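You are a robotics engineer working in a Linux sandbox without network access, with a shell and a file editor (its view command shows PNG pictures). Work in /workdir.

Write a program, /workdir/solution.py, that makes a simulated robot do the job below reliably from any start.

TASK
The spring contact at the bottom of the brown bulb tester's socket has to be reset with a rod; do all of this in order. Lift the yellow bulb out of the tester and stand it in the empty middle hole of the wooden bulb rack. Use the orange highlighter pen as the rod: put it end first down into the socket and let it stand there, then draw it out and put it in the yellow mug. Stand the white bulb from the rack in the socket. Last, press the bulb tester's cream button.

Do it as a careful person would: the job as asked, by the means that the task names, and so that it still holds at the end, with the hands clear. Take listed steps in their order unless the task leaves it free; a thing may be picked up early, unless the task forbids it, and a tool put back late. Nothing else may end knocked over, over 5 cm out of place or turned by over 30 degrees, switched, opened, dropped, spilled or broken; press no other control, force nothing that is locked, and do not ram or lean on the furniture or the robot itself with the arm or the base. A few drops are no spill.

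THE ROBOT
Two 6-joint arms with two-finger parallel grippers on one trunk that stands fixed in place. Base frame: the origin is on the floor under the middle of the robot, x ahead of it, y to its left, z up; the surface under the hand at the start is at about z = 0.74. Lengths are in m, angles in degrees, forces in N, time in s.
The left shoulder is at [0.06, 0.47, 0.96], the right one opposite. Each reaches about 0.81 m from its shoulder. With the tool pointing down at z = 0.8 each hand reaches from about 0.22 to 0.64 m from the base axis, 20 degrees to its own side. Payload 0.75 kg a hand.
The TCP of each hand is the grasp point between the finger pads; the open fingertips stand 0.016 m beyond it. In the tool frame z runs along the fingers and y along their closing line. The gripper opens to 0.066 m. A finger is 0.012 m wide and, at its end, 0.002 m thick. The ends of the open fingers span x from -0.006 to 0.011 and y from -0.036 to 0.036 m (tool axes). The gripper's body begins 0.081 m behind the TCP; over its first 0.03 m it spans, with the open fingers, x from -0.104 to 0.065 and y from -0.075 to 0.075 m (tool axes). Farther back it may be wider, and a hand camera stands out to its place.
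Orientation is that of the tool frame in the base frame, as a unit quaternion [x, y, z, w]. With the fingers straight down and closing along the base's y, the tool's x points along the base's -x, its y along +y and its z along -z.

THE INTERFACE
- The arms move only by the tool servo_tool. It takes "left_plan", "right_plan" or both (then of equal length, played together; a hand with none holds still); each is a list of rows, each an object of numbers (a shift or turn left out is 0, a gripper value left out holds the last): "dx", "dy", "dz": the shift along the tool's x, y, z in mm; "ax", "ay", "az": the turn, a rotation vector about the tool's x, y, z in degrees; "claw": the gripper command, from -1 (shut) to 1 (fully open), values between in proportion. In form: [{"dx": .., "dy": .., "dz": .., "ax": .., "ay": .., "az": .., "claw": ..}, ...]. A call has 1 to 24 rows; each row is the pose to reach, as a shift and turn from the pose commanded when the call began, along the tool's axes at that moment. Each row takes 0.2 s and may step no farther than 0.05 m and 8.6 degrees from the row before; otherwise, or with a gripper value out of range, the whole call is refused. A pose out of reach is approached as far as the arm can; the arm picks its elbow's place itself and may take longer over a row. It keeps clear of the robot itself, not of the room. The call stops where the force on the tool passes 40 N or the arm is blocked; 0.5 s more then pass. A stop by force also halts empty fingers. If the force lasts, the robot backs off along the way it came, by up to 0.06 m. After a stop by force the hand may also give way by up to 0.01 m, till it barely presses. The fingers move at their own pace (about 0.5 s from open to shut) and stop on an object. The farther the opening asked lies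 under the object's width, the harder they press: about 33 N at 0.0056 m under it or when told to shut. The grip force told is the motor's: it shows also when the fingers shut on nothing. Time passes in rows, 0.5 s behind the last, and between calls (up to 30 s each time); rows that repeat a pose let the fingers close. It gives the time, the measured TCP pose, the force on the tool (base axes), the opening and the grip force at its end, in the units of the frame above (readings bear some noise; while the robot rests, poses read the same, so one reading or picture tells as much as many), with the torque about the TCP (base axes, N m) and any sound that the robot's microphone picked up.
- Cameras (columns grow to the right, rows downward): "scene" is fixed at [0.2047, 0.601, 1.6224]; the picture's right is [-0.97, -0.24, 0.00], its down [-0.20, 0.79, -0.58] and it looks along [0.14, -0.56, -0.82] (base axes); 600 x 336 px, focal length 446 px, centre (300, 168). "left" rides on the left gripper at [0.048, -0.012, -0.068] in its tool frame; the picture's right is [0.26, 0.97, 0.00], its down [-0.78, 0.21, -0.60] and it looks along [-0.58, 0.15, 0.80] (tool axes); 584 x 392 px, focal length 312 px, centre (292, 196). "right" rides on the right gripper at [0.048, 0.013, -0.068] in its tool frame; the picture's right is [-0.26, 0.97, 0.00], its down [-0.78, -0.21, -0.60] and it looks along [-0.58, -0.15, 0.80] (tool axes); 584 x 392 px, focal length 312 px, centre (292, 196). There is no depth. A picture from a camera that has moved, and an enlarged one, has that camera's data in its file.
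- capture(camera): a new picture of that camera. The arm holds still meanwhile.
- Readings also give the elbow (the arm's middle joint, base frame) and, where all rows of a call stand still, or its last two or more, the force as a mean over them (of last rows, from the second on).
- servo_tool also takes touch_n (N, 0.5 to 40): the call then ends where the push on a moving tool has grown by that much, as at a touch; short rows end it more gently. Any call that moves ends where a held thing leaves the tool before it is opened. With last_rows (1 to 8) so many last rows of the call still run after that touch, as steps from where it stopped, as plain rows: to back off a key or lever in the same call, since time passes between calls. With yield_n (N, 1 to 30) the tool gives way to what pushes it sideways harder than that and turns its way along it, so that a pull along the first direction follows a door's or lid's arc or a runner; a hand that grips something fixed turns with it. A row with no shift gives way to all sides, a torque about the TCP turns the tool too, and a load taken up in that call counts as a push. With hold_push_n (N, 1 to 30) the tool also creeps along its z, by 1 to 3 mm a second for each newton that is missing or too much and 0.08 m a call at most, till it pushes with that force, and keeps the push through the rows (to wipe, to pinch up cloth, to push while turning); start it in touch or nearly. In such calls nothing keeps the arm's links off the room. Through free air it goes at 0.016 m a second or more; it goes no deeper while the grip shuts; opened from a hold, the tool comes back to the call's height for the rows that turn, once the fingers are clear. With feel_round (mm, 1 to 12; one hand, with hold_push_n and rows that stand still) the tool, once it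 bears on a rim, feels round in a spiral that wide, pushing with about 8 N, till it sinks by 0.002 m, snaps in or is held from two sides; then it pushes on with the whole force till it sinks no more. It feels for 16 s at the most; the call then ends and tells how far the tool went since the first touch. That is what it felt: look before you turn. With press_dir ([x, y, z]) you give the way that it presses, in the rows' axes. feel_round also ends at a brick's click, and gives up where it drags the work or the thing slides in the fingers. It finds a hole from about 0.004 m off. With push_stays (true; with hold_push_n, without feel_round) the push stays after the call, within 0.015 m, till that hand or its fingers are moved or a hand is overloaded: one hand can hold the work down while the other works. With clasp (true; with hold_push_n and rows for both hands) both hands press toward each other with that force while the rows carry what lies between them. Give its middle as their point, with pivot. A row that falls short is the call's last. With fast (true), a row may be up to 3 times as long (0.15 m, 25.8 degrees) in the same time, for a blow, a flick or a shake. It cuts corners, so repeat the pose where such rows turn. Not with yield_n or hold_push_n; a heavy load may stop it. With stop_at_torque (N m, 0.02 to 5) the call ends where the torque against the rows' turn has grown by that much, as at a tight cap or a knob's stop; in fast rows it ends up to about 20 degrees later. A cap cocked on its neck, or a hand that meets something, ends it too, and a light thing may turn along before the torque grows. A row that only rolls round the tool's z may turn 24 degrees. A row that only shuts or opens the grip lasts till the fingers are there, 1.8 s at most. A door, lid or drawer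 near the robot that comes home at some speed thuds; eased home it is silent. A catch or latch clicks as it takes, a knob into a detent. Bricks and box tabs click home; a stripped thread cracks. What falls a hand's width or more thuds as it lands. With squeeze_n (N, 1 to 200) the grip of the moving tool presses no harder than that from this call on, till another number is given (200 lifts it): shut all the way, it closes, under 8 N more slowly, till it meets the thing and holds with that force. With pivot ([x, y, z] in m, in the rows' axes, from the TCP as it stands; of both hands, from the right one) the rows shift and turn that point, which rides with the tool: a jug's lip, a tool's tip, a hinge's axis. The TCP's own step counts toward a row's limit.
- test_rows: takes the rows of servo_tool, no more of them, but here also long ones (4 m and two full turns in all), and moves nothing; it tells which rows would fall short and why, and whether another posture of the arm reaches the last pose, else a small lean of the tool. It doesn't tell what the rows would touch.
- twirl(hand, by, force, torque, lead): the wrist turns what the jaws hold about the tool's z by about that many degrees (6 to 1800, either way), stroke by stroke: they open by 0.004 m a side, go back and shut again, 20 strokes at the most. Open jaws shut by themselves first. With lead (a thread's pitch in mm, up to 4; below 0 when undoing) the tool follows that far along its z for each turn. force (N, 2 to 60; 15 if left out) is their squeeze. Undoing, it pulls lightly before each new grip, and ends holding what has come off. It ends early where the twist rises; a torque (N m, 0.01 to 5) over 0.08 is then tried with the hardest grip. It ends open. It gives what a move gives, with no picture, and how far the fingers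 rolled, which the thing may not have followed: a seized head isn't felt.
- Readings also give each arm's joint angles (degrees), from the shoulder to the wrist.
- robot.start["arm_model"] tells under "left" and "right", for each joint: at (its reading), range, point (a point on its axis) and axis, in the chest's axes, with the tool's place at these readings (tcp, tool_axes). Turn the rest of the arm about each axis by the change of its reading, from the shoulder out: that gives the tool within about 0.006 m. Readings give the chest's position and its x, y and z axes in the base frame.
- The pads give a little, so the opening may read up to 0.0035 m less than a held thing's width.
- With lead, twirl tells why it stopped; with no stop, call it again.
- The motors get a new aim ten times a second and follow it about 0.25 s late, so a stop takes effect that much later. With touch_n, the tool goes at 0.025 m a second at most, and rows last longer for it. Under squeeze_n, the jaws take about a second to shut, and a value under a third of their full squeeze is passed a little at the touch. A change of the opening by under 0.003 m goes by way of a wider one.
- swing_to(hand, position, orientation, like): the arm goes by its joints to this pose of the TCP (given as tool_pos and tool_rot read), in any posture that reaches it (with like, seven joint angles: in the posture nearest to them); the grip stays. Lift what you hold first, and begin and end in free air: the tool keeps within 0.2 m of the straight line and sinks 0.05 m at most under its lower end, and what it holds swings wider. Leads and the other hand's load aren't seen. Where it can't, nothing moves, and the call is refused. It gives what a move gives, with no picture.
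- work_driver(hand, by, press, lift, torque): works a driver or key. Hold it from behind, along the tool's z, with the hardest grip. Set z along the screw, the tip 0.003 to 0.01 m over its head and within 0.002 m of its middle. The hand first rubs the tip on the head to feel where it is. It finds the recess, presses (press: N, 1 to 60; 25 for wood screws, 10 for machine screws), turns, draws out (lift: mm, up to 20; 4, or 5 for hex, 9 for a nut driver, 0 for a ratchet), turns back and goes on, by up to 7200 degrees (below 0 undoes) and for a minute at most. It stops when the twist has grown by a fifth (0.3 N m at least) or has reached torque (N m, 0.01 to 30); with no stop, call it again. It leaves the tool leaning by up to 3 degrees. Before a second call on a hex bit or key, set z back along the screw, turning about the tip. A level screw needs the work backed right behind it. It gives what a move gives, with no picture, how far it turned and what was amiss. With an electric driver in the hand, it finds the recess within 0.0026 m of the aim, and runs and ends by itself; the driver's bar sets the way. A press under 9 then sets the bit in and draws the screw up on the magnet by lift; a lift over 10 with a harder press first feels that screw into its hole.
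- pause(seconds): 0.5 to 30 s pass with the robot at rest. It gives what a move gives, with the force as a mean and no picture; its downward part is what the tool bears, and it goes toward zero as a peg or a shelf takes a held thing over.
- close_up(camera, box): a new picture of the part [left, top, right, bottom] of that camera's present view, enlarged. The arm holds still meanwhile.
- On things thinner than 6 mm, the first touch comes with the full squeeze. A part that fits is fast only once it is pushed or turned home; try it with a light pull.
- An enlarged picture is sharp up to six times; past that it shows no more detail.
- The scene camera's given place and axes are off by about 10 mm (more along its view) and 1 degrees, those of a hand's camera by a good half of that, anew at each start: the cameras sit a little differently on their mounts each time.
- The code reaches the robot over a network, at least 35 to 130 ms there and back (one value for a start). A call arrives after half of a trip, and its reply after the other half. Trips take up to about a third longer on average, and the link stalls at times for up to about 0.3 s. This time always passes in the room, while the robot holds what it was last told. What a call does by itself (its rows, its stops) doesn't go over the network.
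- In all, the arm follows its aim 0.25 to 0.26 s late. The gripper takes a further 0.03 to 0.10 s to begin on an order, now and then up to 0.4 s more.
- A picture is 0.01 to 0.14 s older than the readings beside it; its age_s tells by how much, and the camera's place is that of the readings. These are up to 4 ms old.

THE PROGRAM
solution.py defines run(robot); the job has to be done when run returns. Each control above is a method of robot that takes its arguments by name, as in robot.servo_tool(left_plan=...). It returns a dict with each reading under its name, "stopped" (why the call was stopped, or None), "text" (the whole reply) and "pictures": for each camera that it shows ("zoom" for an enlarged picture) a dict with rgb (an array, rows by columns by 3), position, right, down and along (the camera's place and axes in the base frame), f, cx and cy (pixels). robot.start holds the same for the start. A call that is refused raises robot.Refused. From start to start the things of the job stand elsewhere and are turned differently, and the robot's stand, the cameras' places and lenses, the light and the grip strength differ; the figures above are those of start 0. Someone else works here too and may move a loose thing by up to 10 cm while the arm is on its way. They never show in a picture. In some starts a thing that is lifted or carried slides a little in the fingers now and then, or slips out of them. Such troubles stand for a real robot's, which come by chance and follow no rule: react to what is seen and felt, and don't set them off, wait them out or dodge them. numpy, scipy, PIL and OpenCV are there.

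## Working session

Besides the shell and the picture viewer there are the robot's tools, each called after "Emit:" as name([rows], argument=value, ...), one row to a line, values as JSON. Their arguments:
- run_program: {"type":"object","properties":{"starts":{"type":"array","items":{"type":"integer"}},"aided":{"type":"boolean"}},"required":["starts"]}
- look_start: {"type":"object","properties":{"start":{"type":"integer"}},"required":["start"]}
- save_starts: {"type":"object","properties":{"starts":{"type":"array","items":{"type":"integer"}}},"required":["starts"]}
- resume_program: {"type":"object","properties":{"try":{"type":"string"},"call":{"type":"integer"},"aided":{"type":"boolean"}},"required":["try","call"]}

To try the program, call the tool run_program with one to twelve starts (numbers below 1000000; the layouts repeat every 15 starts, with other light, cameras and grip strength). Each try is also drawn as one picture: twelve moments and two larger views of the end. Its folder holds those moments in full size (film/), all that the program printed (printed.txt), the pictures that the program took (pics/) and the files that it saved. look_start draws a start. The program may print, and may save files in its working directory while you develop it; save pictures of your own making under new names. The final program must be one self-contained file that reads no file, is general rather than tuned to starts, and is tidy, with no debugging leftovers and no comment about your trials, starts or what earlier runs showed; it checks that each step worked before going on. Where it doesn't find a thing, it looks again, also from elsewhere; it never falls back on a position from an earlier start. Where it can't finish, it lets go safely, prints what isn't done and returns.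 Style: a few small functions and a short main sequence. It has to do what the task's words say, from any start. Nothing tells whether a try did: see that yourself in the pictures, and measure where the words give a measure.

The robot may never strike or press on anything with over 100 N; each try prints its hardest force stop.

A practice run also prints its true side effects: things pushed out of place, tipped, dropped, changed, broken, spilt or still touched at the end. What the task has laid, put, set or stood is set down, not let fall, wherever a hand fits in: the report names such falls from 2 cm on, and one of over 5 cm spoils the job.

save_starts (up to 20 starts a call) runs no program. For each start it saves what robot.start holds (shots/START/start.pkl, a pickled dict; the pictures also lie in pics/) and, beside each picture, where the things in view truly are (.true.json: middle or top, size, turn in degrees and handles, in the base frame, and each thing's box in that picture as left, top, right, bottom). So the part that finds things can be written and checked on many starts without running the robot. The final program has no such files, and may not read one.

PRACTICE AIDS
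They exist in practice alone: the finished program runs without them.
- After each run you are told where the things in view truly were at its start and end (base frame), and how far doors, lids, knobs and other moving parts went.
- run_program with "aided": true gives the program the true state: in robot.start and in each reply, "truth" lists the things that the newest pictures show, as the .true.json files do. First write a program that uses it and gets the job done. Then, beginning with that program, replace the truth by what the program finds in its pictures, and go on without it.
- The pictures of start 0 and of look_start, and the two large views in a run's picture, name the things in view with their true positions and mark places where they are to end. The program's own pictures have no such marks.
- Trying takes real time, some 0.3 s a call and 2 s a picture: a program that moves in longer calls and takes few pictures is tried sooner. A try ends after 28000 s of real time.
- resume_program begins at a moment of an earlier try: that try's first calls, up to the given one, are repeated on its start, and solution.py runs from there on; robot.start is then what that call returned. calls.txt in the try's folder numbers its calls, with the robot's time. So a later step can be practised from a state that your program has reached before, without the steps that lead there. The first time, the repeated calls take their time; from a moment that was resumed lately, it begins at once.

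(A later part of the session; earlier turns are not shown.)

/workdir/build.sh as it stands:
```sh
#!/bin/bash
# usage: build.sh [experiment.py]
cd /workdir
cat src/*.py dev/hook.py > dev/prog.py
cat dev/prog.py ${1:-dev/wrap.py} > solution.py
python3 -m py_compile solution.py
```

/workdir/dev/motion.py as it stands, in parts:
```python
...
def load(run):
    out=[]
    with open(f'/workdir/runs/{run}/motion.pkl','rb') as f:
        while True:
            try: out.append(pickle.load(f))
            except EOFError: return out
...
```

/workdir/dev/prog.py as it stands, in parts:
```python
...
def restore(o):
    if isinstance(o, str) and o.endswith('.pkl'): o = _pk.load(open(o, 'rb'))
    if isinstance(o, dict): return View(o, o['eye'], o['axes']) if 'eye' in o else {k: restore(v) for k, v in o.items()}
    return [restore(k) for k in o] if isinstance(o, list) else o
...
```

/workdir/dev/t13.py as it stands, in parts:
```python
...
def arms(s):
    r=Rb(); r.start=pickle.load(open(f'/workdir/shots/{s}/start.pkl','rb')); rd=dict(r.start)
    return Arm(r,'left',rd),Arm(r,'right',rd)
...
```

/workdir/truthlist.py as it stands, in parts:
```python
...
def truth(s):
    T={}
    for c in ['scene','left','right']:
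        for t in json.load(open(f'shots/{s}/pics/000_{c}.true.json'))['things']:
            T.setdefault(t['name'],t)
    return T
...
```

```bash
cd /workdir && cat src/b_view.py src/c_shape.py
```

```text
# ---------------------------------------------------------------- pictures

def camera_axes(picture):
    return np.array([picture["right"], picture["down"], picture["along"]]).T


def sample(image, pixels):
    """The image's values at an array of pixel positions; zero outside of it."""
    grid = pixels.reshape(len(pixels), -1, 2).astype(np.float32)
    return cv2.remap(image, grid, None, cv2.INTER_LINEAR).reshape(*pixels.shape[:-1], -1)


class View:
    """A picture with the place and the axes of its camera."""

    WAYS = 16

    def __init__(self, picture, eye, axes):
        self.rgb, self.f, self.eye, self.axes = np.asarray(picture["rgb"]), picture["f"], eye, axes
        self.centre = np.array([picture["cx"], picture["cy"]]) - 0.5
        self.size = np.array(self.rgb.shape[1::-1])

    @cached_property
    def slopes(self):
        smooth = cv2.GaussianBlur(np.sqrt(self.rgb.astype(np.float32) * 400), (0, 0), 1.0)
        return [cv2.Sobel(smooth, cv2.CV_32F, *d, scale=1 / 8) for d in ((1, 0), (0, 1))]

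    @cached_property
    def edges(self):
        """For each direction, how clear an edge across it lies at or next to each pixel."""
        ways = np.arange(self.WAYS, dtype=np.float32) * np.pi / self.WAYS
        maps = [cv2.dilate(clearness(*self.slopes, np.cos(way), np.sin(way)), None) for way in ways]
        return [np.pad(edges[1:-1, 1:-1], 1, constant_values=0.3) for edges in maps]

    def project(self, points):
        local = (points - self.eye) @ self.axes
        return self.centre + self.f * local[..., :2] / np.maximum(local[..., 2:], 1e-3)

    def local_rays(self, pixels):
        return np.insert((pixels - self.centre) / self.f, 2, 1.0, axis=-1)

    def meet(self, pixels, level, normal=UP):
        """Where the rays through these pixels meet a plane."""
        rays = self.local_rays(pixels) @ self.axes.T
        return self.eye + rays * ((level - self.eye @ normal) / (rays @ normal))[..., None]

    def trace(self, points, tangents):
        """Pixels of outline points and the directions across the outline there."""
        pixels = self.project(points)
        return pixels, unit(self.project(points + 1e-4 * tangents) - pixels)[:, ::-1] * [1, -1]

    def votes(self, pixels, across, reach):
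        """How well an outline lies on edges, for each shift of it by up to so many pixels."""
        ways = np.rint(np.arctan2(across[:, 1], across[:, 0]) * self.WAYS / np.pi).astype(int) % self.WAYS
        size = (2 * reach + 1,) * 2
        return sum(cv2.getRectSubPix(self.edges[w], size, p) for w, p in zip(ways, pixels.tolist())) / len(ways)

    def nearest_edges(self, pixels, across, reach):
        """For each outline point: how far across it the best edge lies, and its clearness."""
        steps = np.linspace(-reach, reach, int(8 * reach) + 1)
        slopes = [sample(slope, pixels[:, None] + steps[:, None] * across[:, None]) for slope in self.slopes]
        edge = cv2.GaussianBlur(clearness(*slopes, *across.T[:, :, None, None]), (9, 1), 2)
        peaks = edge[:, 1:-1] * (edge[:, 1:-1] >= np.maximum(edge[:, :-2], edge[:, 2:]))
        best = np.argmax(peaks * np.exp(-(steps[1:-1] / reach) ** 2), axis=1)
        return steps[best + 1], peaks[np.arange(len(best)), best]


def clearness(dx, dy, u, v):
    """From 0 to 1: how clearly the colour changes in the direction (u, v), and in no other."""
    right, wrong = (np.sqrt(np.einsum("...c,...c", d, d) / 3) for d in (dx * u + dy * v, dy * u - dx * v))
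    edge = np.maximum(right - 1.5 * wrong, 0)
    return edge / (edge + 2)


def feature_matches(views, masks):
    """Picture numbers and camera rays of the features that pairs of pictures have in common."""
    sift, matcher, found, matches = cv2.SIFT_create(600, contrastThreshold=0.02), cv2.BFMatcher(), [], []
    for view, mask in zip(views, masks):
        keys, looks = sift.detectAndCompute(cv2.cvtColor(view.rgb, cv2.COLOR_RGB2GRAY), mask)
        found.append((view.local_rays(cv2.KeyPoint_convert(keys) - 0.25), looks))
    for i, j in zip(*np.triu_indices(len(views), 1)):
        pairs = [(a.queryIdx, a.trainIdx) for a, b in matcher.knnMatch(found[i][1], found[j][1], k=2)
                 if a.distance < 0.7 * b.distance]
        if len(pairs) < 15 or norm(views[i].eye - views[j].eye) < 0.04:
            continue
        a, b = (found[k][0][list(numbers)] for k, numbers in zip((i, j), zip(*pairs)))
        _, agree = cv2.findEssentialMat(a[:, :2], b[:, :2], np.eye(3), cv2.RANSAC, 0.999, 1 / views[i].f)
        if agree is not None and agree.sum() >= 12:
            matches += [(i, j, a[k], b[k]) for k in np.flatnonzero(agree)]
    return [np.array(column) for column in zip(*matches)]


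def finger_corners(arm, fingers):
    """The pixels of the two fingertips' corners in a mask of the open fingers."""
    view = View(arm.robot.start["pictures"][arm.side], *arm.mount)
    labels = cv2.connectedComponents(fingers)[1]
    corners = []
    for corner in FINGER_CORNERS:
        u, v = view.project(corner - [0, 0, 0.028]).astype(int)
        near = labels[v - 20:v + 20, u - 20:u + 20].ravel()
        pixels = np.argwhere(labels == 1 + np.bincount(near, minlength=2)[1:].argmax())[:, ::-1]
        corners.append(pixels[np.argmax(view.meet(pixels, corner[1], np.eye(3)[1]) @ [0.6, 0, 1])])
    return view.local_rays(np.array(corners))[:, :2]


FINGER_CORNERS = np.array([[0.008, -0.0335, 0.016], [0.008, 0.0335, 0.016]])


def calibrate(arms, shots):
    """Find each arm's joint zeros and camera mount from (arm, joint angles, view) shots."""
    fingers = {}
    for arm in arms:
        grey = np.sort([v.rgb.mean(2) for a, _, v in shots if a is arm], axis=0)[-2:].mean(0)
        fingers[arm] = cv2.threshold(grey.astype(np.uint8), 0, 1, cv2.THRESH_BINARY_INV + cv2.THRESH_OTSU)[1]
    masks = [1 - cv2.dilate(fingers[arm], np.ones((9, 9))) for arm, _, _ in shots]
    first, second, rays_a, rays_b = feature_matches([view for _, _, view in shots], masks)
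    corners = finger_corners(arms[0], fingers[arms[0]])
    spread = np.repeat([0.008, 0.04, 0.005, 0.008], 3)
    given, f = [arm.mount for arm in arms], shots[0][2].f

    def residuals(x):
        for arm, (place, axes), change in zip(arms, given, x.reshape(2, -1) * spread):
            arm.zero, arm.mount = change[:6], (place + change[6:9], turn(change[9:]) @ axes)
        for arm, joints, view in shots:
            view.eye, view.axes = arm.camera(joints + arm.zero)
        eyes, axes = (np.array(k) for k in zip(*[(view.eye, view.axes) for _, _, view in shots]))
        a, b = np.einsum("nij,nj->ni", axes[first], rays_a), np.einsum("nij,nj->ni", axes[second], rays_b)
        normal_a, normal_b = (np.cross(eyes[first] - eyes[second], ray) for ray in (a, b))
        off_line = (normal_a * b).sum(1) / np.sqrt((normal_a ** 2 + normal_b ** 2).sum(1))
        tips = (FINGER_CORNERS - arms[0].mount[0]) @ arms[0].mount[1]
        return f * np.r_[off_line, (tips[:, :2] / tips[:, 2:] - corners).ravel() / 3]

    noise = np.r_[np.full(len(first), 2.0), np.full(4, 0.5)]
    left_over = residuals(robust_fit(residuals, np.zeros(24), (20, 8, 3, 1.5, 1, 1), noise))
    note('calibration', len(first), np.median(np.abs(left_over)), left_over[-4:] * 3, *[np.degrees(a.zero) for a in arms], *[(a.mount[0] - g[0]) * 1000 for a, g in zip(arms, given)])
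    return np.median(np.abs(left_over))


# ---------------------------------------------------------------- round things

class Shape:
    """A turned solid, in mm: its side as (height, radius), its rims as (height, radius, arc).

    A rim's arc faces the eye; with a radius below zero it lies on the far side.
    """

    def __init__(self, side, rims=(), spacing=1.0):
        rows = []
        for a, b in zip(np.array(side), np.array(side[1:])):
            count = max(1, round(norm(b - a) / spacing))
            rows += [np.r_[(a + (b - a) * (k + 0.5) / count) / 1000, unit(b - a)] for k in range(count)]
        self.side = np.array(rows)
        self.rims = [(h / 1000, r / 1000, np.linspace(-arc / 2, arc / 2, int(arc * abs(r) / spacing))[:, None])
                     for h, r, arc in np.reshape(rims, (-1, 3)) * [1, 1, np.pi / 180]]

    def above(self, height):
        part = copy(self)
        part.side, part.rims = self.side[self.side[:, 0] > height], [r for r in self.rims if r[0] > height]
        return part

    def flipped(self):
        other = copy(self)
        other.side, other.rims = self.side * [-1, 1, 1, -1], [(-h, *rest) for h, *rest in self.rims]
        return other

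    def outline(self, origin, axis, eye):
        """Points and tangents of the edges that an eye sees of it."""
        eye_height = (eye - origin) @ axis
        out = eye - origin - eye_height * axis
        toward, beside = unit(out), np.cross(axis, unit(out))
        height, radius, rise, widen = self.side.T
        cosine = (rise * radius - widen * (height - eye_height)) / (rise * norm(out) + 1e-9)
        seen = np.tile(np.abs(cosine) < 1, 2)
        around = np.arccos(np.clip(cosine, -1, 1))
        around = np.r_[around, -around][seen, None]
        height, radius, rise, widen = np.tile(self.side, (2, 1))[seen].T[:, :, None]
        spoke = np.cos(around) * toward + np.sin(around) * beside
        points = [origin + height * axis + radius * spoke]
        tangents = [unit(np.cross(rise * spoke - widen * axis, points[0] - eye))]
        for height, radius, around in self.rims:
            spoke = np.cos(around) * toward + np.sin(around) * beside
            points.append(origin + height * axis + radius * spoke)
            tangents.append(np.cross(axis, spoke))
        return np.vstack(points), np.vstack(tangents)


def spread(reach, step):
    return np.arange(-round(reach / step), round(reach / step) + 1) * step


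def search(view, shape, origin, axis, reach, lean):
    """Shift a shape, and lean it across the view, to where its outline fits best."""
    sight, distance = unit(origin - view.eye), norm(origin - view.eye)
    span, found = int(reach * view.f / distance) + 1, []
    for depth in spread(reach, 100 * distance ** 2 / view.f):
        for leaning in spread(lean, 3):
            pose = origin + depth * sight, turn(sight * np.radians(leaning)) @ axis
            pixels, across = view.trace(*shape.outline(*pose, view.eye))
            _, score, _, shift = cv2.minMaxLoc(view.votes(pixels[::2], across[::2], span))
            found.append((score - 0.001 * abs(leaning), np.array(shift) - span, *pose))
    _, shift, origin, axis = max(found, key=lambda f: f[0])
    return view.meet(view.project(origin) + shift, origin @ sight, sight), axis


def refine(views, shape, origin, axis, lean):
    """Fit a shape to the edges near its outline. Gives its origin, its axis and how well it fits."""
    sideways = np.linalg.svd(axis[None])[2][1:] * np.radians(lean)

    def moved(x, points):
        return (points - origin) @ turn(x[3:] @ sideways).T + origin + 0.005 * x[:3]

    x = np.zeros(5)
    for reach in (6, 4, 3, 2.5):
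        now = moved(x, origin), turn(x[3:] @ sideways) @ axis
        parts = []
        for view in views:
            points, tangents = shape.outline(*now, view.eye)
            pixels, across = view.trace(points, tangents)
            offset, clear = view.nearest_edges(pixels, across, reach)
            unmoved = (points - now[0]) @ turn(x[3:] @ sideways) + origin
            parts.append((view, unmoved, across, (pixels * across).sum(1) + offset, clear))

        def residuals(y):
            return np.concatenate([(v.project(moved(y, p)) * n).sum(1) - goal for v, p, n, goal, _ in parts])

        clear = np.concatenate([part[-1] for part in parts])
        x = robust_fit(residuals, x, [reach / 2], 1.5 / (clear + 1e-3))
    fit = np.mean(clear * np.exp(-(residuals(x) / 1.5) ** 2))
    return moved(x, origin), turn(x[3:] @ sideways) @ axis, float(fit)


def locate(views, shape, origin, axis=UP, reach=0.015, lean=0.0):
    """Find a shape within so many metres and degrees of a pose: in each view, then in all."""
    found = [search(view, shape, origin, axis, reach, lean) for view in views]
    weights = [np.eye(3) - 0.99 * np.outer(*[unit(origin - view.eye)] * 2) for view in views]
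    origin, axis = sum(np.array(pose) @ weight for pose, weight in zip(found, weights)) @ np.linalg.inv(sum(weights))
    return refine(views, shape, origin, unit(axis), lean / 3)
```

```bash
cd /workdir && cat src/d_things.py src/f_plan.py src/g_job.py
```

```text
# ---------------------------------------------------------------- the things

BULB = Shape([(-74, 12.7), (-52, 12.6), (-36.4, 14.9), (-14.5, 26.6), (0, 29.8), (15, 25.8), (26, 15), (30, 0)],
             [(h, 12.7, 120) for h in (-50.8, -53.3, -58.2, -63.2, -68.2, -75)])
PEN = Shape([(-61, 6.3), (-57.5, 8.45), (-19.3, 8.45), (-16.6, 8), (61, 8)],
            [(-61, 6.3, 360), (-19.3, 8.3, 160), (-16.6, 8, 160), (52.6, 8, 160), (61, 8, 360)])
SOCKET = Shape([(-26.8, 20.85), (-2, 20.85), (0, 17.6)],
               [(0, 17.6, 360), (-2, 20.85, 180), (-26.8, 20.85, 170), (-2.1, -14.6, 170)])
CUP = Shape([(-18, 18.8), (0, 18.8)], [(0, 18.8, 360), (0, 14.1, 360), (-18, 18.8, 170)])
MUG = Shape([(-70, 39), (0, 39)], [(0, 39, 360)], spacing=1.5)
BUTTON = Shape([(-6, 11), (0, 11)], [(0, 11, 360), (-6, 11, 170)], spacing=0.5)


@dataclass(eq=False)
class Thing:
    """Something round, and where it was last seen. A hole's origin is the middle of its rim."""

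    name: str
    shape: Shape
    depth: float            # from the origin down to its foot or floor
    radius: float
    hold: float = 0.0       # from the origin up to where it is gripped
    sides: tuple = ()       # from where to watch it, in degrees off the right arm's direction
    hole: object = None     # the hole that it stands in
    origin: object = None
    axis: object = field(default_factory=UP.copy)

    def foot(self):
        return self.origin - self.depth * self.axis

    def lies(self):
        return self.axis[2] < 0.5

    def flip(self):
        self.shape, self.axis = self.shape.flipped(), -self.axis

    def opening(self):
        return min(OPEN, 2 * self.radius + 0.022)

    def handle(self, axes):
        """Where the TCP goes to grip it, with the fingertips no lower than what it lies on."""
        reach = np.max([-axes[2] @ (x, y * self.opening(), TIP) for x in (-0.004, 0.009) for y in (-0.5, 0.5)])
        short = max(0, reach - self.radius) / max(0.5, -axes[2, 2]) if self.lies() else 0
        return self.origin + self.hold * self.axis - axes @ [0.003, 0, short]

    def spot(self, views, reach=0.015, lean=0.0):
        """Look for it near where it is believed to be."""
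        shape = self.shape.above(self.hole.depth - self.depth) if self.hole else self.shape
        origin, axis, fit = locate(views, shape, self.origin, self.axis, reach, lean)
        spotted(self, views, origin, axis, fit, reach, lean)
        if fit > 0.2:
            self.origin, self.axis = origin, axis
        return fit > 0.2


SURVEY = {
    "right": [(0.28, -0.05, 1.05, 30, 5, 0), (0.35, -0.05, 1.05, 30, 30, 50), (0.35, -0.08, 1.05, 30, 30, -50),
              (0.38, 0.05, 1.0, 25, 40, 0), (0.55, -0.17, 1.0, 80, 40, 0), (0.36, -0.24, 0.98, 65, 30, 0),
              (0.27, -0.05, 0.98, 10, 30, 0), (0.3, -0.28, 1.08, 50, 5, 0)],
    "left": [(0.45, 0.25, 1.1, -80, 5, 0), (0.4, 0.2, 1.08, -30, 30, 60), (0.4, 0.17, 1.08, -30, 30, -60),
             (0.55, 0.22, 1.0, -30, 30, 0), (0.4, 0.12, 0.98, -45, 25, 0), (0.3, 0.1, 0.98, -20, 10, 0),
             (0.3, 0.1, 1.1, 0, 0, 0), (0.25, 0.28, 1.1, -60, 0, 0)]}
PARK = {"left": (np.array([0.33, 0.36, 1.07]), tool(-20, 10)), "right": (np.array([0.33, -0.38, 1.07]), tool(20, 10))}


def survey(left, right):
    left.travel(*PARK["left"])
    shots = []
    for arm in (right, left):
        for pose in SURVEY[arm.side]:
            arm.travel(np.array(pose[:3]), tool(*pose[3:]))
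            view = arm.look()
            shots.append((arm, arm.joints(), view))
    calibrate((left, right), shots)
    return [view for _, _, view in shots]


def watch_pose(arm, target, azimuth, dip, distance):
    axes = tool(azimuth + 10, 62 - dip)
    return target - distance * heading(azimuth, dip) - axes @ arm.mount[0], axes


# ---------------------------------------------------------------- choosing hand poses

# Points on the open hand, from its cross-sections in mm.
HAND = np.array([(x, y * side, z) for z, back, front, inner, outer in [
    (-15, -13, 19, 30, 44), (-30, -18, 25, 30, 49), (-45, -22, 36, 30, 54), (-62, -22, 30, 30, 56),
    (-70, 36, 60, 0, 24), (-81, -104, 65, 0, 75), (-110, -104, 65, 0, 75), (-160, -40, 40, 0, 40),
    (-220, -40, 40, 0, 40)]
    for x in np.linspace(back, front, 9) for y in np.linspace(inner, outer, 4) for side in (-1, 1)]) / 1000
HIGH = 1.0


def awkwardness(arm, place, axes, others):
    """Grows as a pose nears the arm's limits, the table, the robot's beam or other things."""
    joints = [arm.inverse(place + lift * UP, axes) for lift in (0, 0.05)]
    points = place + HAND @ axes.T
    gaps = [np.min(points[:, 2] - np.where(points[:, 0] < 0.17, 0.84, TABLE))]
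    gaps += [np.linalg.norm(points - t.origin, axis=1).min() - t.radius for t in others]
    room, gap = min(map(arm.room, joints)), min(gaps)
    if room <= 0 or gap <= 0:
        return np.inf
    slant = axes[2, 1] ** 2 * (12 if place[2] < TABLE + 0.04 else 1)
    return 10 / room + 0.02 / gap + slant + 0.2 * joints[0][3] ** 2


def best_axes(arm, thing, tilt, roll, others):
    """The handiest tool axes round a thing's axis, with the fingers at this angle to it."""
    choices = [swing(UP, thing.axis) @ tool(azimuth, tilt, roll) for azimuth in range(0, 360, 6)]
    return min(((awkwardness(arm, thing.handle(axes), axes, others), axes) for axes in choices), key=lambda c: c[0])


def above(arm, place, axes):
    """The pose at travelling height over a place, drawn in as far as the arm's reach asks."""
    place = flat(place) + HIGH * UP
    while arm.inverse(place, axes)[2] < np.radians(35):
        place = place + 0.005 * unit(flat(arm.shoulder - place))
    return place, axes


# ---------------------------------------------------------------- the work

class Bench:
    def __init__(self, robot):
        readings = dict(robot.start)
        self.left, self.right = Arm(robot, "left", readings), Arm(robot, "right", readings)
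        self.yellow, self.white, self.blue = (Thing(f"{c} bulb", BULB, 0.078, 0.03) for c in ("yellow", "white", "blue"))
        self.pen = Thing("highlighter", PEN, 0.061, 0.0085, hold=0.042)
        self.socket = Thing("socket", SOCKET, 0.023, 0.014, sides=((-30, 22, 0.43), (27, 22, 0.43)))
        self.cup = Thing("rack's middle hole", CUP, 0.016, 0.014, sides=((-44, 24, 0.36), (6, 26, 0.36)))
        self.mug = Thing("mug", MUG, 0.085, 0.039, sides=((-3, 28, 0.4), (40, 28, 0.4)))
        self.button = Thing("button", BUTTON, 0.003, 0.011)
        self.held = None

    def others(self, thing, hole=None):
        return [t for t in (self.yellow, self.white, self.blue, self.mug) if t not in (thing, hole)]

    def rise(self):
        self.left.move(*above(self.left, *self.left.pose()), step=0.02)

    def go_over(self, place, axes):
        self.right.travel(*PARK["right"])
        self.left.travel(*above(self.left, place, axes))

    def choose_grip(self, thing, hole):
        """Tool axes for taking a thing and for setting it into a hole."""
        seated, choices = replace(thing, origin=hole.foot() + thing.depth * UP, axis=UP), []
        ends = [replace(thing)]
        if thing.lies() and thing is self.pen:
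            ends.append(replace(thing, shape=thing.shape.flipped(), axis=-thing.axis))
        tilts = range(60, 91, 6) if thing.lies() else (36, 40, 44)
        for tilt, roll in product(tilts, [0] if thing is self.pen else (0, -60, 60)):
            there = best_axes(self.left, seated, tilt, roll, self.others(thing, hole))
            for end in ends:
                here = best_axes(self.left, end, tilt, roll, self.others(thing))
                choices.append((here[0] + there[0], end.shape, end.axis, here[1], there[1], (tilt, roll)))
        cost, thing.shape, thing.axis, taking, setting, tilt = min(choices, key=lambda c: c[0])
        note('grip', cost, tilt, taking[2, 1], np.degrees(self.left.inverse(thing.handle(taking), taking)).round(), np.degrees(self.left.inverse(seated.handle(setting), setting)).round())
        if cost == np.inf:
            raise Failed(f"the hand cannot get at the {thing.name}")
        return taking, setting

    def holds(self, thing):
        return abs(self.left.read("grip_width") - 2 * thing.radius) < 0.008

    def take(self, thing, axes):
        left = self.left
        left.grip(2 * thing.radius + 0.028)
        self.go_over(thing.handle(axes) - 0.08 * axes[:, 2], axes)
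        for back in (0.08, 0.04):
            left.move(thing.handle(axes) - back * axes[:, 2], axes, step=0.012)
            if not thing.spot([left.look()], lean=6):
                return False
        for _ in range(2):
            left.move(thing.handle(axes), axes)
            note('take miss', mm(left.pose()[0] - thing.handle(axes)), left.read('wrist_force'))
        left.grip(0, squeeze_n=20)
        place, axes = left.pose()
        self.held = ((thing.origin - place) @ axes) * [1, 0, 1], thing.axis @ axes
        note('width', left.read('grip_width'), self.held)
        left.move(place + 0.05 * UP, axes, step=0.006)
        thing.hole = None
        self.rise()
        return self.holds(thing)

    def watch(self, thing, hole, order=1):
        """See from two sides how the held thing stands against the hole."""
        views = []
        for side, dip, distance in hole.sides[::order]:
            middle = hole.origin + 0.045 * UP
            self.right.travel(*watch_pose(self.right, middle, bearing(middle - self.right.shoulder) + side, dip, distance))
            view = self.right.look(middle, 0.17)
            seen = replace(hole)
            if not seen.spot([view], 0.02):
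                return False
            place, axes = self.left.pose()
            view.eye, view.axes = (view.eye + hole.origin - seen.origin - place) @ axes, axes.T @ view.axes
            views.append(view)
        seen = replace(thing, origin=self.held[0], axis=self.held[1])
        if not seen.spot(views, 0.02, 15):
            return False
        self.held = seen.origin, seen.axis
        thing.origin, thing.axis = place + axes @ seen.origin, axes @ seen.axis
        note('watch', mm(thing.foot() - hole.origin), angle(thing.axis, UP), 'true', true_offset(thing, hole), 'held', mm(seen.origin), seen.axis, self.left.read('wrist_force'))
        return True

    def bring(self, thing, foot, axes, step, tries=1):
        """Hold the thing upright with its foot at a place."""
        axes = swing(axes @ self.held[1], UP) @ axes
        offset = self.held[0] - thing.depth * self.held[1]
        for _ in range(tries):
            self.left.move(foot - axes @ offset, axes, step)
            miss = self.left.pose()[0] + self.left.pose()[1] @ offset - foot
            note('  bring', mm(miss))
            if norm(miss * [1, 1, 0.4]) < 0.0012:
                break

    def put(self, thing, hole, axes, off=0):
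        left = self.left
        self.go_over(hole.origin, axes)
        self.bring(thing, hole.origin + 0.025 * UP, axes, step=0.012)
        self.watch(thing, hole, -1)
        self.bring(thing, hole.origin + off + 0.008 * UP, axes, step=0.004)
        self.watch(thing, hole, 1)
        self.bring(thing, hole.origin + off + 0.003 * UP, axes, step=0.004)
        self.bring(thing, hole.foot() + off, axes, step=0.004)
        thing.hole = hole
        self.watch(thing, hole, -1)
        left.grip(OPEN)
        place, axes = left.pose()
        left.move(place - 0.06 * axes[:, 2], axes)
        self.rise()
        self.right.look(hole.origin + 0.045 * UP, 0.17)
        note('placed', true_offset(thing, hole))
```

```bash
cd /workdir && cat dev/hook.py dev/e2.py
```

```text
# development-only helpers, prepended to the program by build.sh
import pickle as _pk, os as _os, time as _time
np.set_printoptions(precision=4, suppress=True, linewidth=200)
_LOG = [None, None]
def note(*a):
    if _LOG[0] is None: _LOG[0] = open('log.txt', 'w') if _os.path.exists('.link') else __import__('sys').stdout
    print(f'[{_LOG[1].n}]' if _LOG[1] else '', *[round(float(x), 4) if isinstance(x, (float, np.floating)) else x for x in a], file=_LOG[0], flush=True)
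def mm(v): return (np.asarray(v) * 1000).round(1)
class Spy:
    def __init__(s, r): s.r = r; s.start = r.start; s.Refused = r.Refused; s.n = 0; s.T = {}; s.upd(r.start); _LOG[1] = s
    def upd(s, x):
        for t in x.get('truth', []):
            o = s.T.get(t['name']); s.T[t['name']] = t
            if o and t['name'] in ('highlighter', 'mug', 'bulb rack', 'bulb tester', 'battery tray') and norm(np.subtract(o['centre'], t['centre'])) > .004 and abs(o['centre'][2] - t['centre'][2]) < .003 and t['foot_top_z'][0] < .745: note('MOVED', t['name'], o['centre'], t['centre'], o['yaw'], t['yaw'])
        w = x.get('left_grip_width')
        if w is not None:
            if abs(w - s.__dict__.get('w', w)) > .002: note('  width', w)
            s.w = w
    def __getattr__(s, k):
        def f(**kw):
            if s.__dict__.get('bench'): save_state(s.bench, s.n)
            t0 = _time.time(); x = getattr(s.r, k)(**kw); s.n += 1; s.upd(x)
            with open('wall.txt', 'a') as w: print(s.n, k, round(t0 % 1e5, 2), round(_time.time() - t0, 2), x.get('t'), file=w)
            if x.get('stopped'): note('STOPPED', x['stopped'])
            for l in x['text'].split('\n'):
                if k in ('servo_tool', 'pause', 'swing_to') and not l.startswith(('t:', 'left_', 'right_', 'chest', 'left joints', 'right joints', 'stop')): note('TEXT', l)
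            return x
        return f
def keep(name, obj):
    def strip(o):
        if isinstance(o, View): return dict(rgb=o.rgb, f=o.f, cx=o.centre[0] + .5, cy=o.centre[1] + .5, eye=o.eye, axes=o.axes)
        if isinstance(o, (list, tuple)): return [strip(k) for k in o]
        if isinstance(o, dict): return {k: strip(v) for k, v in o.items()}
        return o
    _os.makedirs('kept', exist_ok=True)
    _pk.dump(strip(obj), open(f'kept/{_LOG[1].n:03d}_{name}.pkl', 'wb'))
def restore(o):
    if isinstance(o, str) and o.endswith('.pkl'): o = _pk.load(open(o, 'rb'))
    if isinstance(o, dict): return View(o, o['eye'], o['axes']) if 'eye' in o else {k: restore(v) for k, v in o.items()}
    return [restore(k) for k in o] if isinstance(o, list) else o
def draw(view, *things, scale=1):
    im = cv2.resize(view.rgb, None, fx=scale, fy=scale, interpolation=cv2.INTER_CUBIC)
    for shape, foot, axis in things:
        for u, v in (view.project(shape.outline(foot, axis, view.eye)[0]) + .5) * scale:
            if 0 <= u < im.shape[1] and 0 <= v < im.shape[0]: im[int(v), int(u)] = (0, 255, 0)
    return im
def show(name, view, *things):
    if _LOG[1] is None: return
    _os.makedirs('shown', exist_ok=True)
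    cv2.imwrite(f'shown/{_LOG[1].n:03d}_{name}.png', draw(view, *things)[..., ::-1])
TN = {'yellow bulb': 'yellow light bulb', 'white bulb': 'white light bulb', 'blue bulb': 'blue light bulb', 'highlighter': 'highlighter', 'socket': 'bulb tester socket', "rack's middle hole": 'bulb rack middle cup', 'mug': 'mug', 'button': 'bulb tester test button'}
def true_pose(name, T=None):
    t = (T or _LOG[1].T).get(TN[name])
    if t is None: return None
    if 'bulb' in name: return np.array(t['centre']) + .024 * UP, UP
    if name == 'highlighter': return np.array(t['centre']), heading(t['yaw'])
    if name == 'socket': return np.array(t['top']) + .024 * UP, UP
    if name == 'mug': return np.array(t['centre']) - .019 * heading(t['yaw']) + .048 * UP, UP
    if name == 'button': return np.array(t['handles'][0]), UP
    return np.array(t['top']) + .016 * UP, UP
def true_offset(thing, hole):
    t = _LOG[1].T.get(TN[thing.name]); h = true_pose(hole.name)
    return t and h and (mm(t['centre'] - h[0] - UP * (.054 if 'bulb' in thing.name else .061)).tolist(), t.get('tilt'))
def spotted(thing, views, origin, axis, fit, reach, lean):
    if _LOG[1] is None: return
    note('  spot', thing.name, len(views), mm(origin - thing.origin), round(angle(axis, thing.axis), 1), round(fit, 2))
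    tag = thing.name.split()[0].replace("'s", "")
    _LOG.append(0)
    keep(f'{len(_LOG):03d}_spot_' + tag, dict(views=views, name=thing.name, shape=(thing.shape.side, thing.shape.rims), cut=thing.hole and thing.hole.depth - thing.depth, prior=(thing.origin, thing.axis), got=(origin, axis, fit), reach=reach, lean=lean, T=dict(_LOG[1].T)))
    for k, v in enumerate(views[:2]): show(f'{tag}{k}', v, (thing.shape, origin, axis))
_send = Arm.send
def _logged_send(self, poses, claw=None, **o):
    b = self.inverse(*self.aim), self.inverse(*self.reading()), self.readings['t']
    r = _send(self, poses, claw, **o)
    if self.side == 'left':
        with open('motion.pkl', 'ab') as f: _pk.dump((_LOG[1].n, b, [self.inverse(*p) for p in poses], self.inverse(*self.reading()), self.readings['t'], self.read('wrist_force'), claw), f)
    return r
Arm.send = _logged_send
def load_calibration(b):
    s = _os.getcwd().split('start')[1]
    for a, c in zip((b.left, b.right), _pk.load(open(f'/workdir/dev/calib/{s}.pkl', 'rb'))): a.zero, a.mount = c
    return int(s)
def save_state(b, n):
    _os.makedirs('state', exist_ok=True)
    arms = [{k: getattr(a, k) for k in ('zero', 'mount', 'aim', 'way', 'lead')} for a in (b.left, b.right)]
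    names = {id(t): k for k, t in vars(b).items()}
    things = {k: (t.origin, t.axis, names.get(id(t.hole)) if t.hole else None, t.shape.side, t.shape.rims) for k, t in vars(b).items() if isinstance(t, Thing)}
    _pk.dump((arms, things, b.held), open(f'state/{n}.pkl', 'wb'))
def resumed(robot, run, n):
    now = robot.start
    robot = Spy(robot); robot.start = _pk.load(open(f"/workdir/shots/{run.split('start')[1]}/start.pkl", 'rb')) if not _os.path.exists(f'/workdir/runs/{run}/start.pkl') else _pk.load(open(f'/workdir/runs/{run}/start.pkl', 'rb'))
    robot.n = n; b = Bench(robot); b.left.readings.update(now)
    if _os.path.exists(f'/workdir/runs/{run}/state/{n}.pkl'):
        arms, things, b.held = _pk.load(open(f'/workdir/runs/{run}/state/{n}.pkl', 'rb'))
        for a, d in zip((b.left, b.right), arms): vars(a).update(d)
        for k, (o, a, h, side, rims) in things.items():
            t = getattr(b, k); t.origin, t.axis, t.hole = o, a, h and getattr(b, h); t.shape = copy(t.shape); t.shape.side, t.shape.rims = side, rims
    else: load_calibration(b)
    return robot, b
def run(robot):
    robot = Spy(robot); b = Bench(robot); L, R = b.left, b.right
    views = survey(L, R); keep('survey', [views, dict(robot.T)])
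    for t in (b.yellow, b.white, b.blue, b.pen, b.socket, b.cup, b.mug, b.button): t.origin, t.axis = true_pose(t.name)
    b.yellow.hole, b.white.hole = b.socket, b.cup
    def transfer(t, h):
        a, s = b.choose_grip(t, h)
        if not b.take(t, a): raise Failed('take')
        b.put(t, h, s)
    transfer(b.yellow, b.cup)
    R.travel(*PARK['right']); L.travel(np.array([.25, .1, 1.0]), tool(-60, -15))
    keep('pen', [L.look(), dict(robot.T)]); b.pen.origin, b.pen.axis = true_pose('highlighter')
    v = L.look(b.pen.origin)
    if locate([v], PEN, b.pen.origin, b.pen.axis, .02, 6)[2] < locate([v], PEN, b.pen.origin, -b.pen.axis, .02, 6)[2]: b.pen.axis = -b.pen.axis
    b.pen.spot([v], .02, lean=6)
    transfer(b.pen, b.socket)
    vs = []
    for side, dip, dist in b.socket.sides:
        m = b.socket.origin + .045 * UP
        R.travel(*watch_pose(R, m, bearing(m - R.shoulder) + side, dip, dist)); vs.append(R.look(m, .17))
    b.pen.origin, b.pen.axis = b.socket.foot() + .061 * UP, UP
    b.pen.spot(vs, reach=.03, lean=30); note(robot.T['highlighter'], b.pen.origin, b.pen.axis)
    b.mug.origin = true_pose('mug')[0]
    transfer(b.pen, b.mug)
    transfer(b.white, b.socket)
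    A = tool(bearing(b.button.origin - L.shoulder), 36); z = A[:, 2]
    b.go_over(b.button.origin - .08 * z, A)
    for back in (.1, .05):
        L.move(b.button.origin - back * z, A); b.button.spot([L.look()])
        L.grip(0)
    R.travel(*watch_pose(R, b.button.origin, 72, 30, .4))
    for h in (.012, .004, -.007):
        L.move(b.button.origin - TIP * z + h * UP, A, step=.004); R.look(b.button.origin + .03 * UP)
        note(h, mm(L.pose()[0] + TIP * z - b.button.origin), L.read('wrist_force'), robot.T[TN['button']]['now'])
    L.move(b.button.origin - TIP * z + .04 * UP, A); b.rise(); R.look(b.button.origin + .03 * UP)
```

```bash
cd /workdir && cat dev/sheet.py dev/t13.py dev/t14.py dev/recal.py && ls runs/008_start1 runs/008_start1/kept && cat > dev/t20.py <<'E'
import sys; sys.path.insert(0,'dev')
from prog import *
views,T = restore(sys.argv[1]+'/kept/049_survey.pkl')
ims=[v.rgb for v in views]
im=np.vstack([np.hstack(ims[i:i+4]) for i in range(0,16,4)])
cv2.imwrite('view/a.png', cv2.resize(im,None,fx=.8,fy=.8,interpolation=cv2.INTER_AREA)[...,::-1])
E
python3 dev/t20.py runs/008_start1
```

```text
import sys,glob
from PIL import Image, ImageDraw
def sheet(ims,out,cols=3,scale=1.0,labels=None):
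    ims=[Image.open(i) if isinstance(i,str) else Image.fromarray(i) for i in ims]
    w=int(max(i.size[0] for i in ims)*scale);h=int(max(i.size[1] for i in ims)*scale)
    W=Image.new('RGB',(cols*w,((len(ims)+cols-1)//cols)*h))
    for k,im in enumerate(ims):
        im=im.resize((int(im.size[0]*scale),int(im.size[1]*scale)),Image.LANCZOS).convert('RGB')
        if labels: ImageDraw.Draw(im).text((4,4),str(labels[k]),fill=(0,255,0))
        W.paste(im,((k%cols)*w,(k//cols)*h))
    W.save(out)
if __name__=='__main__':
    fs=sys.argv[3:]
    sheet(fs,'/workdir/view/a.png',int(sys.argv[1]),float(sys.argv[2]),[f.split('/')[-1] for f in fs])
import sys,glob,pickle,time; sys.path.insert(0,'/workdir/dev')
from prog import *
class Rb: pass
def arms(s):
    r=Rb(); r.start=pickle.load(open(f'/workdir/shots/{s}/start.pkl','rb')); rd=dict(r.start)
    return Arm(r,'left',rd),Arm(r,'right',rd)
if __name__=='__main__':
  for A in arms(0):
    print(A.links,np.degrees(A.joints()),A.read('joint angles'),A.pose()[0]-A.reading()[0])
    for p in SURVEY[A.side]:
        j=A.inverse(np.array(p[:3]),tool(*p[3:])); print(np.degrees(j).round(),A.room(j).round())
  K=sorted(glob.glob('/workdir/runs/006_start5/kept/*'))
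  def get(n): return [restore(k) for k in K if k.endswith('_'+n+'.pkl')]
  for v,S in get('grasp'):
    t=time.time(); o,a,fit=locate([v],BULB,S+.078*UP,lean=6); print(mm(o-S),a,fit,time.time()-t)
  vs=[x[0] for x in get('lifted')]
  for v in vs:
    o,a,fit=locate([v],SOCKET,S+.024*UP); print(mm(o-S),fit); v.eye=v.eye+S+.024*UP-o
  o,a,fit=locate(vs,BULB,S+.115*UP,lean=12); print(mm(o-.078*a-S),a,fit)
from t13 import *
sys.path.insert(0,'/workdir')
from truthlist import truth
for s in (0,4,5,8,10,13,14):
    r=Rb(); r.start=pickle.load(open(f'/workdir/shots/{s}/start.pkl','rb')); b=Bench(r); T={**truth(0),**truth(s)}
    for t in (b.yellow, b.white, b.blue, b.pen, b.socket, b.cup, b.mug, b.button): t.origin, t.axis = true_pose(t.name,T)
    t0=time.time()
    if s: b.yellow.origin=b.cup.foot()+.078*UP
    for t,h in ((b.yellow,b.cup),(b.white,b.socket),(b.pen,b.socket))[(s>0)*2:]:
        if t is b.white: b.yellow.origin=b.cup.foot()+.078*UP
        for a in b.choose_grip(t,h): print(s,t.name,'az',round(bearing(a[:,2])),'lean',round(angle(a[:,2],-UP)),'y',round(a[2,1],2))
    print(time.time()-t0)
    for h in (b.socket,b.cup,b.mug)[(s>0)*2:]:
        for side,dip,dist in h.sides:
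            m=h.origin+.045*UP; p=watch_pose(b.right,m,bearing(m-b.right.shoulder)+side,dip,dist); print(h.name,p[0],np.degrees(b.right.inverse(*p)).round())
# offline calibration from a run's survey pictures -> dev/calib/<start>.pkl
from t13 import *
import json,os
from PIL import Image
def picture(f):
    d=json.load(open(f[:-4]+'.json')); d={k:(np.array(v) if isinstance(v,list) else v) for k,v in d.items()}; d['rgb']=np.array(Image.open(f).convert('RGB')); return d
def shots_of(run,s):
    L,R=arms(s); shots=[]
    for f in sorted(glob.glob(f'/workdir/runs/{run}/pics/*.png'))[3:19]:
        p=picture(f); a=L if 'left' in f else R
        A=turn(turn_vector(camera_axes(p)@a.mount[1].T))
        shots.append((a,a.inverse(p['position']-A@a.mount[0],A),View(p,None,None)))
    return L,R,shots
if __name__=='__main__':
  os.makedirs('/workdir/dev/calib',exist_ok=True)
  for run in sys.argv[1:]:
    s=int(run.split('start')[1]); L,R,shots=shots_of(run,s)
    for a,j,v in shots: v.eye,v.axes=a.camera(j)
    calibrate((L,R),shots); pickle.dump([(a.zero,a.mount) for a in (L,R)],open(f'/workdir/dev/calib/{s}.pkl','wb'))
runs/008_start1:
calls.txt
film
film.png
kept
log.txt
motion.pkl
pics
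printed.txt
shown
solution.py

runs/008_start1/kept:
049_survey.pkl
055_003_spot_yellow.pkl
058_004_spot_yellow.pkl
069_005_spot_rack.pkl
072_006_spot_rack.pkl
072_007_spot_yellow.pkl
076_008_spot_rack.pkl
079_009_spot_rack.pkl
079_010_spot_yellow.pkl
084_011_spot_rack.pkl
087_012_spot_rack.pkl
087_013_spot_yellow.pkl
096_pen.pkl
098_014_spot_highlighter.pkl
104_015_spot_highlighter.pkl
107_016_spot_highlighter.pkl
```

View /workdir/view/a.png

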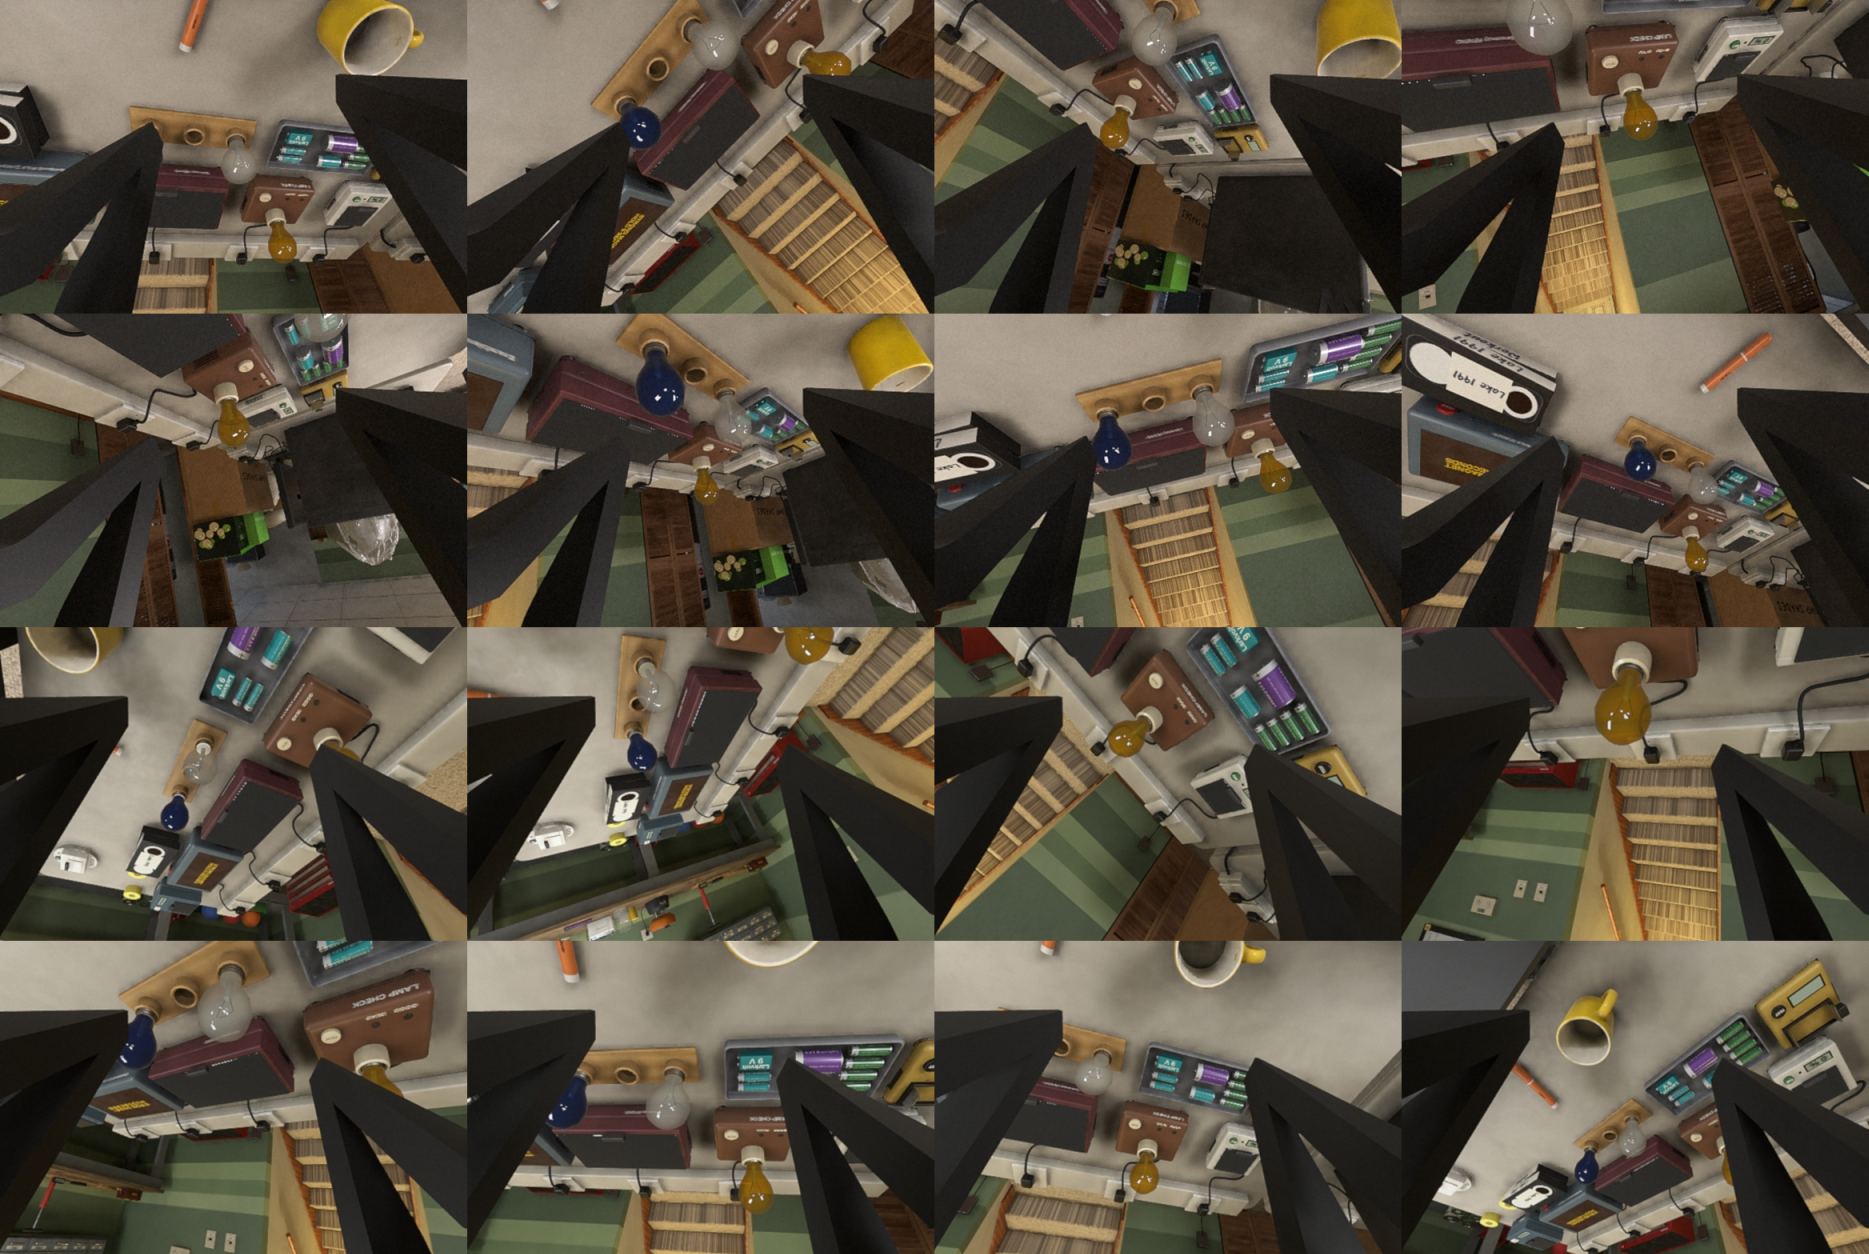

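Emit:
save_starts(starts=[20,21,23,24,25,26,27,28,29,30,31,32,33,34,35,36,38,39,40,41])

```text
shots/20: start.pkl, pics/000_scene.true.json, pics/000_right.true.json, pics/000_left.true.json
shots/21: start.pkl, pics/000_scene.true.json, pics/000_right.true.json, pics/000_left.true.json
shots/23: start.pkl, pics/000_scene.true.json, pics/000_right.true.json, pics/000_left.true.json
shots/24: start.pkl, pics/000_scene.true.json, pics/000_right.true.json, pics/000_left.true.json
shots/25: start.pkl, pics/000_scene.true.json, pics/000_right.true.json, pics/000_left.true.json
shots/26: start.pkl, pics/000_scene.true.json, pics/000_right.true.json, pics/000_left.true.json
shots/27: start.pkl, pics/000_scene.true.json, pics/000_right.true.json, pics/000_left.true.json
shots/28: start.pkl, pics/000_scene.true.json, pics/000_right.true.json, pics/000_left.true.json
shots/29: start.pkl, pics/000_scene.true.json, pics/000_right.true.json, pics/000_left.true.json
shots/30: start.pkl, pics/000_scene.true.json, pics/000_right.true.json, pics/000_left.true.json
shots/31: start.pkl, pics/000_scene.true.json, pics/000_right.true.json, pics/000_left.true.json
shots/32: start.pkl, pics/000_scene.true.json, pics/000_right.true.json, pics/000_left.true.json
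shots/33: start.pkl, pics/000_scene.true.json, pics/000_right.true.json, pics/000_left.true.json
shots/34: start.pkl, pics/000_scene.true.json, pics/000_right.true.json, pics/000_left.true.json
shots/35: start.pkl, pics/000_scene.true.json, pics/000_right.true.json, pics/000_left.true.json
shots/36: start.pkl, pics/000_scene.true.json, pics/000_right.true.json, pics/000_left.true.json
shots/38: start.pkl, pics/000_scene.true.json, pics/000_right.true.json, pics/000_left.true.json
shots/39: start.pkl, pics/000_scene.true.json, pics/000_right.true.json, pics/000_left.true.json
shots/40: start.pkl, pics/000_scene.true.json, pics/000_right.true.json, pics/000_left.true.json
shots/41: start.pkl, pics/000_scene.true.json, pics/000_right.true.json, pics/000_left.true.json
```

```bash
cd /workdir && cat truthlist.py && ls shots/0 shots/0/pics && python3 - <<'E'
import sys; sys.path.insert(0,'dev')
from t13 import *
from truthlist import truth
T=truth(0)
for k in ('bulb tester','bulb rack','mug','highlighter'): print(T[k])
print(arms(0)[0].links)
E
```

```text
import json,glob,pickle,sys
import numpy as np
def truth(s):
    T={}
    for c in ['scene','left','right']:
        for t in json.load(open(f'shots/{s}/pics/000_{c}.true.json'))['things']:
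            T.setdefault(t['name'],t)
    return T
if __name__=='__main__':
  for s in range(20):
    if s==7: continue
    T=truth(s)
    d=pickle.load(open(f'shots/{s}/start.pkl','rb'))
    print('==',s,'L',d['left_tool_pos'],'R',d['right_tool_pos'],'cam',d['pictures']['scene']['position'],d['pictures']['scene']['along'],d['pictures']['scene']['f'],d['pictures']['left']['f'],d['chest position'])
    for n,t in T.items():
        if 'batter' in n: continue
        print('   ',n,t.get('centre',t.get('top')),t.get('size'),t.get('yaw'),t.get('foot_top_z'),t.get('handles',''))
shots/0:
pics
start.pkl

shots/0/pics:
000_left.json
000_left.png
000_left.true.json
000_right.json
000_right.png
000_right.true.json
000_scene.json
000_scene.png
000_scene.true.jsonTraceback (most recent call last):
  File "<stdin>", line 5, in <module>
KeyError: 'bulb tester'
```

```bash
cd /workdir && cat > dev/t21.py <<'E'
import sys; sys.path.insert(0,'dev'); sys.path.insert(0,'.')
from t13 import *
from truthlist import truth
import json, os
S=sorted(int(s) for s in os.listdir('shots'))
print(arms(0)[0].links, list(truth(0)))
rows=[]
for s in S[:40]:
    d=pickle.load(open(f'shots/{s}/start.pkl','rb'))
    rows.append(cv2.resize(np.asarray(d['pictures']['right']['rgb']),None,fx=.45,fy=.45,interpolation=cv2.INTER_AREA))
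rows+= [rows[0]*0]*(42-len(rows))
cv2.imwrite('view/a.png',np.vstack([np.hstack(rows[i:i+7]) for i in range(0,42,7)])[...,::-1])
E
python3 dev/t21.py
```

```text
[0.3058 0.3    0.1997] ['yellow light bulb', 'bulb rack middle cup', 'highlighter', 'bulb tester socket', 'mug', 'white light bulb', 'bulb tester test button', 'blue light bulb', 'bulb rack', 'D battery', 'teal nine volt battery', 'rechargeable AA battery', 'battery tray', 'AA battery', 'battery tester test button']
```

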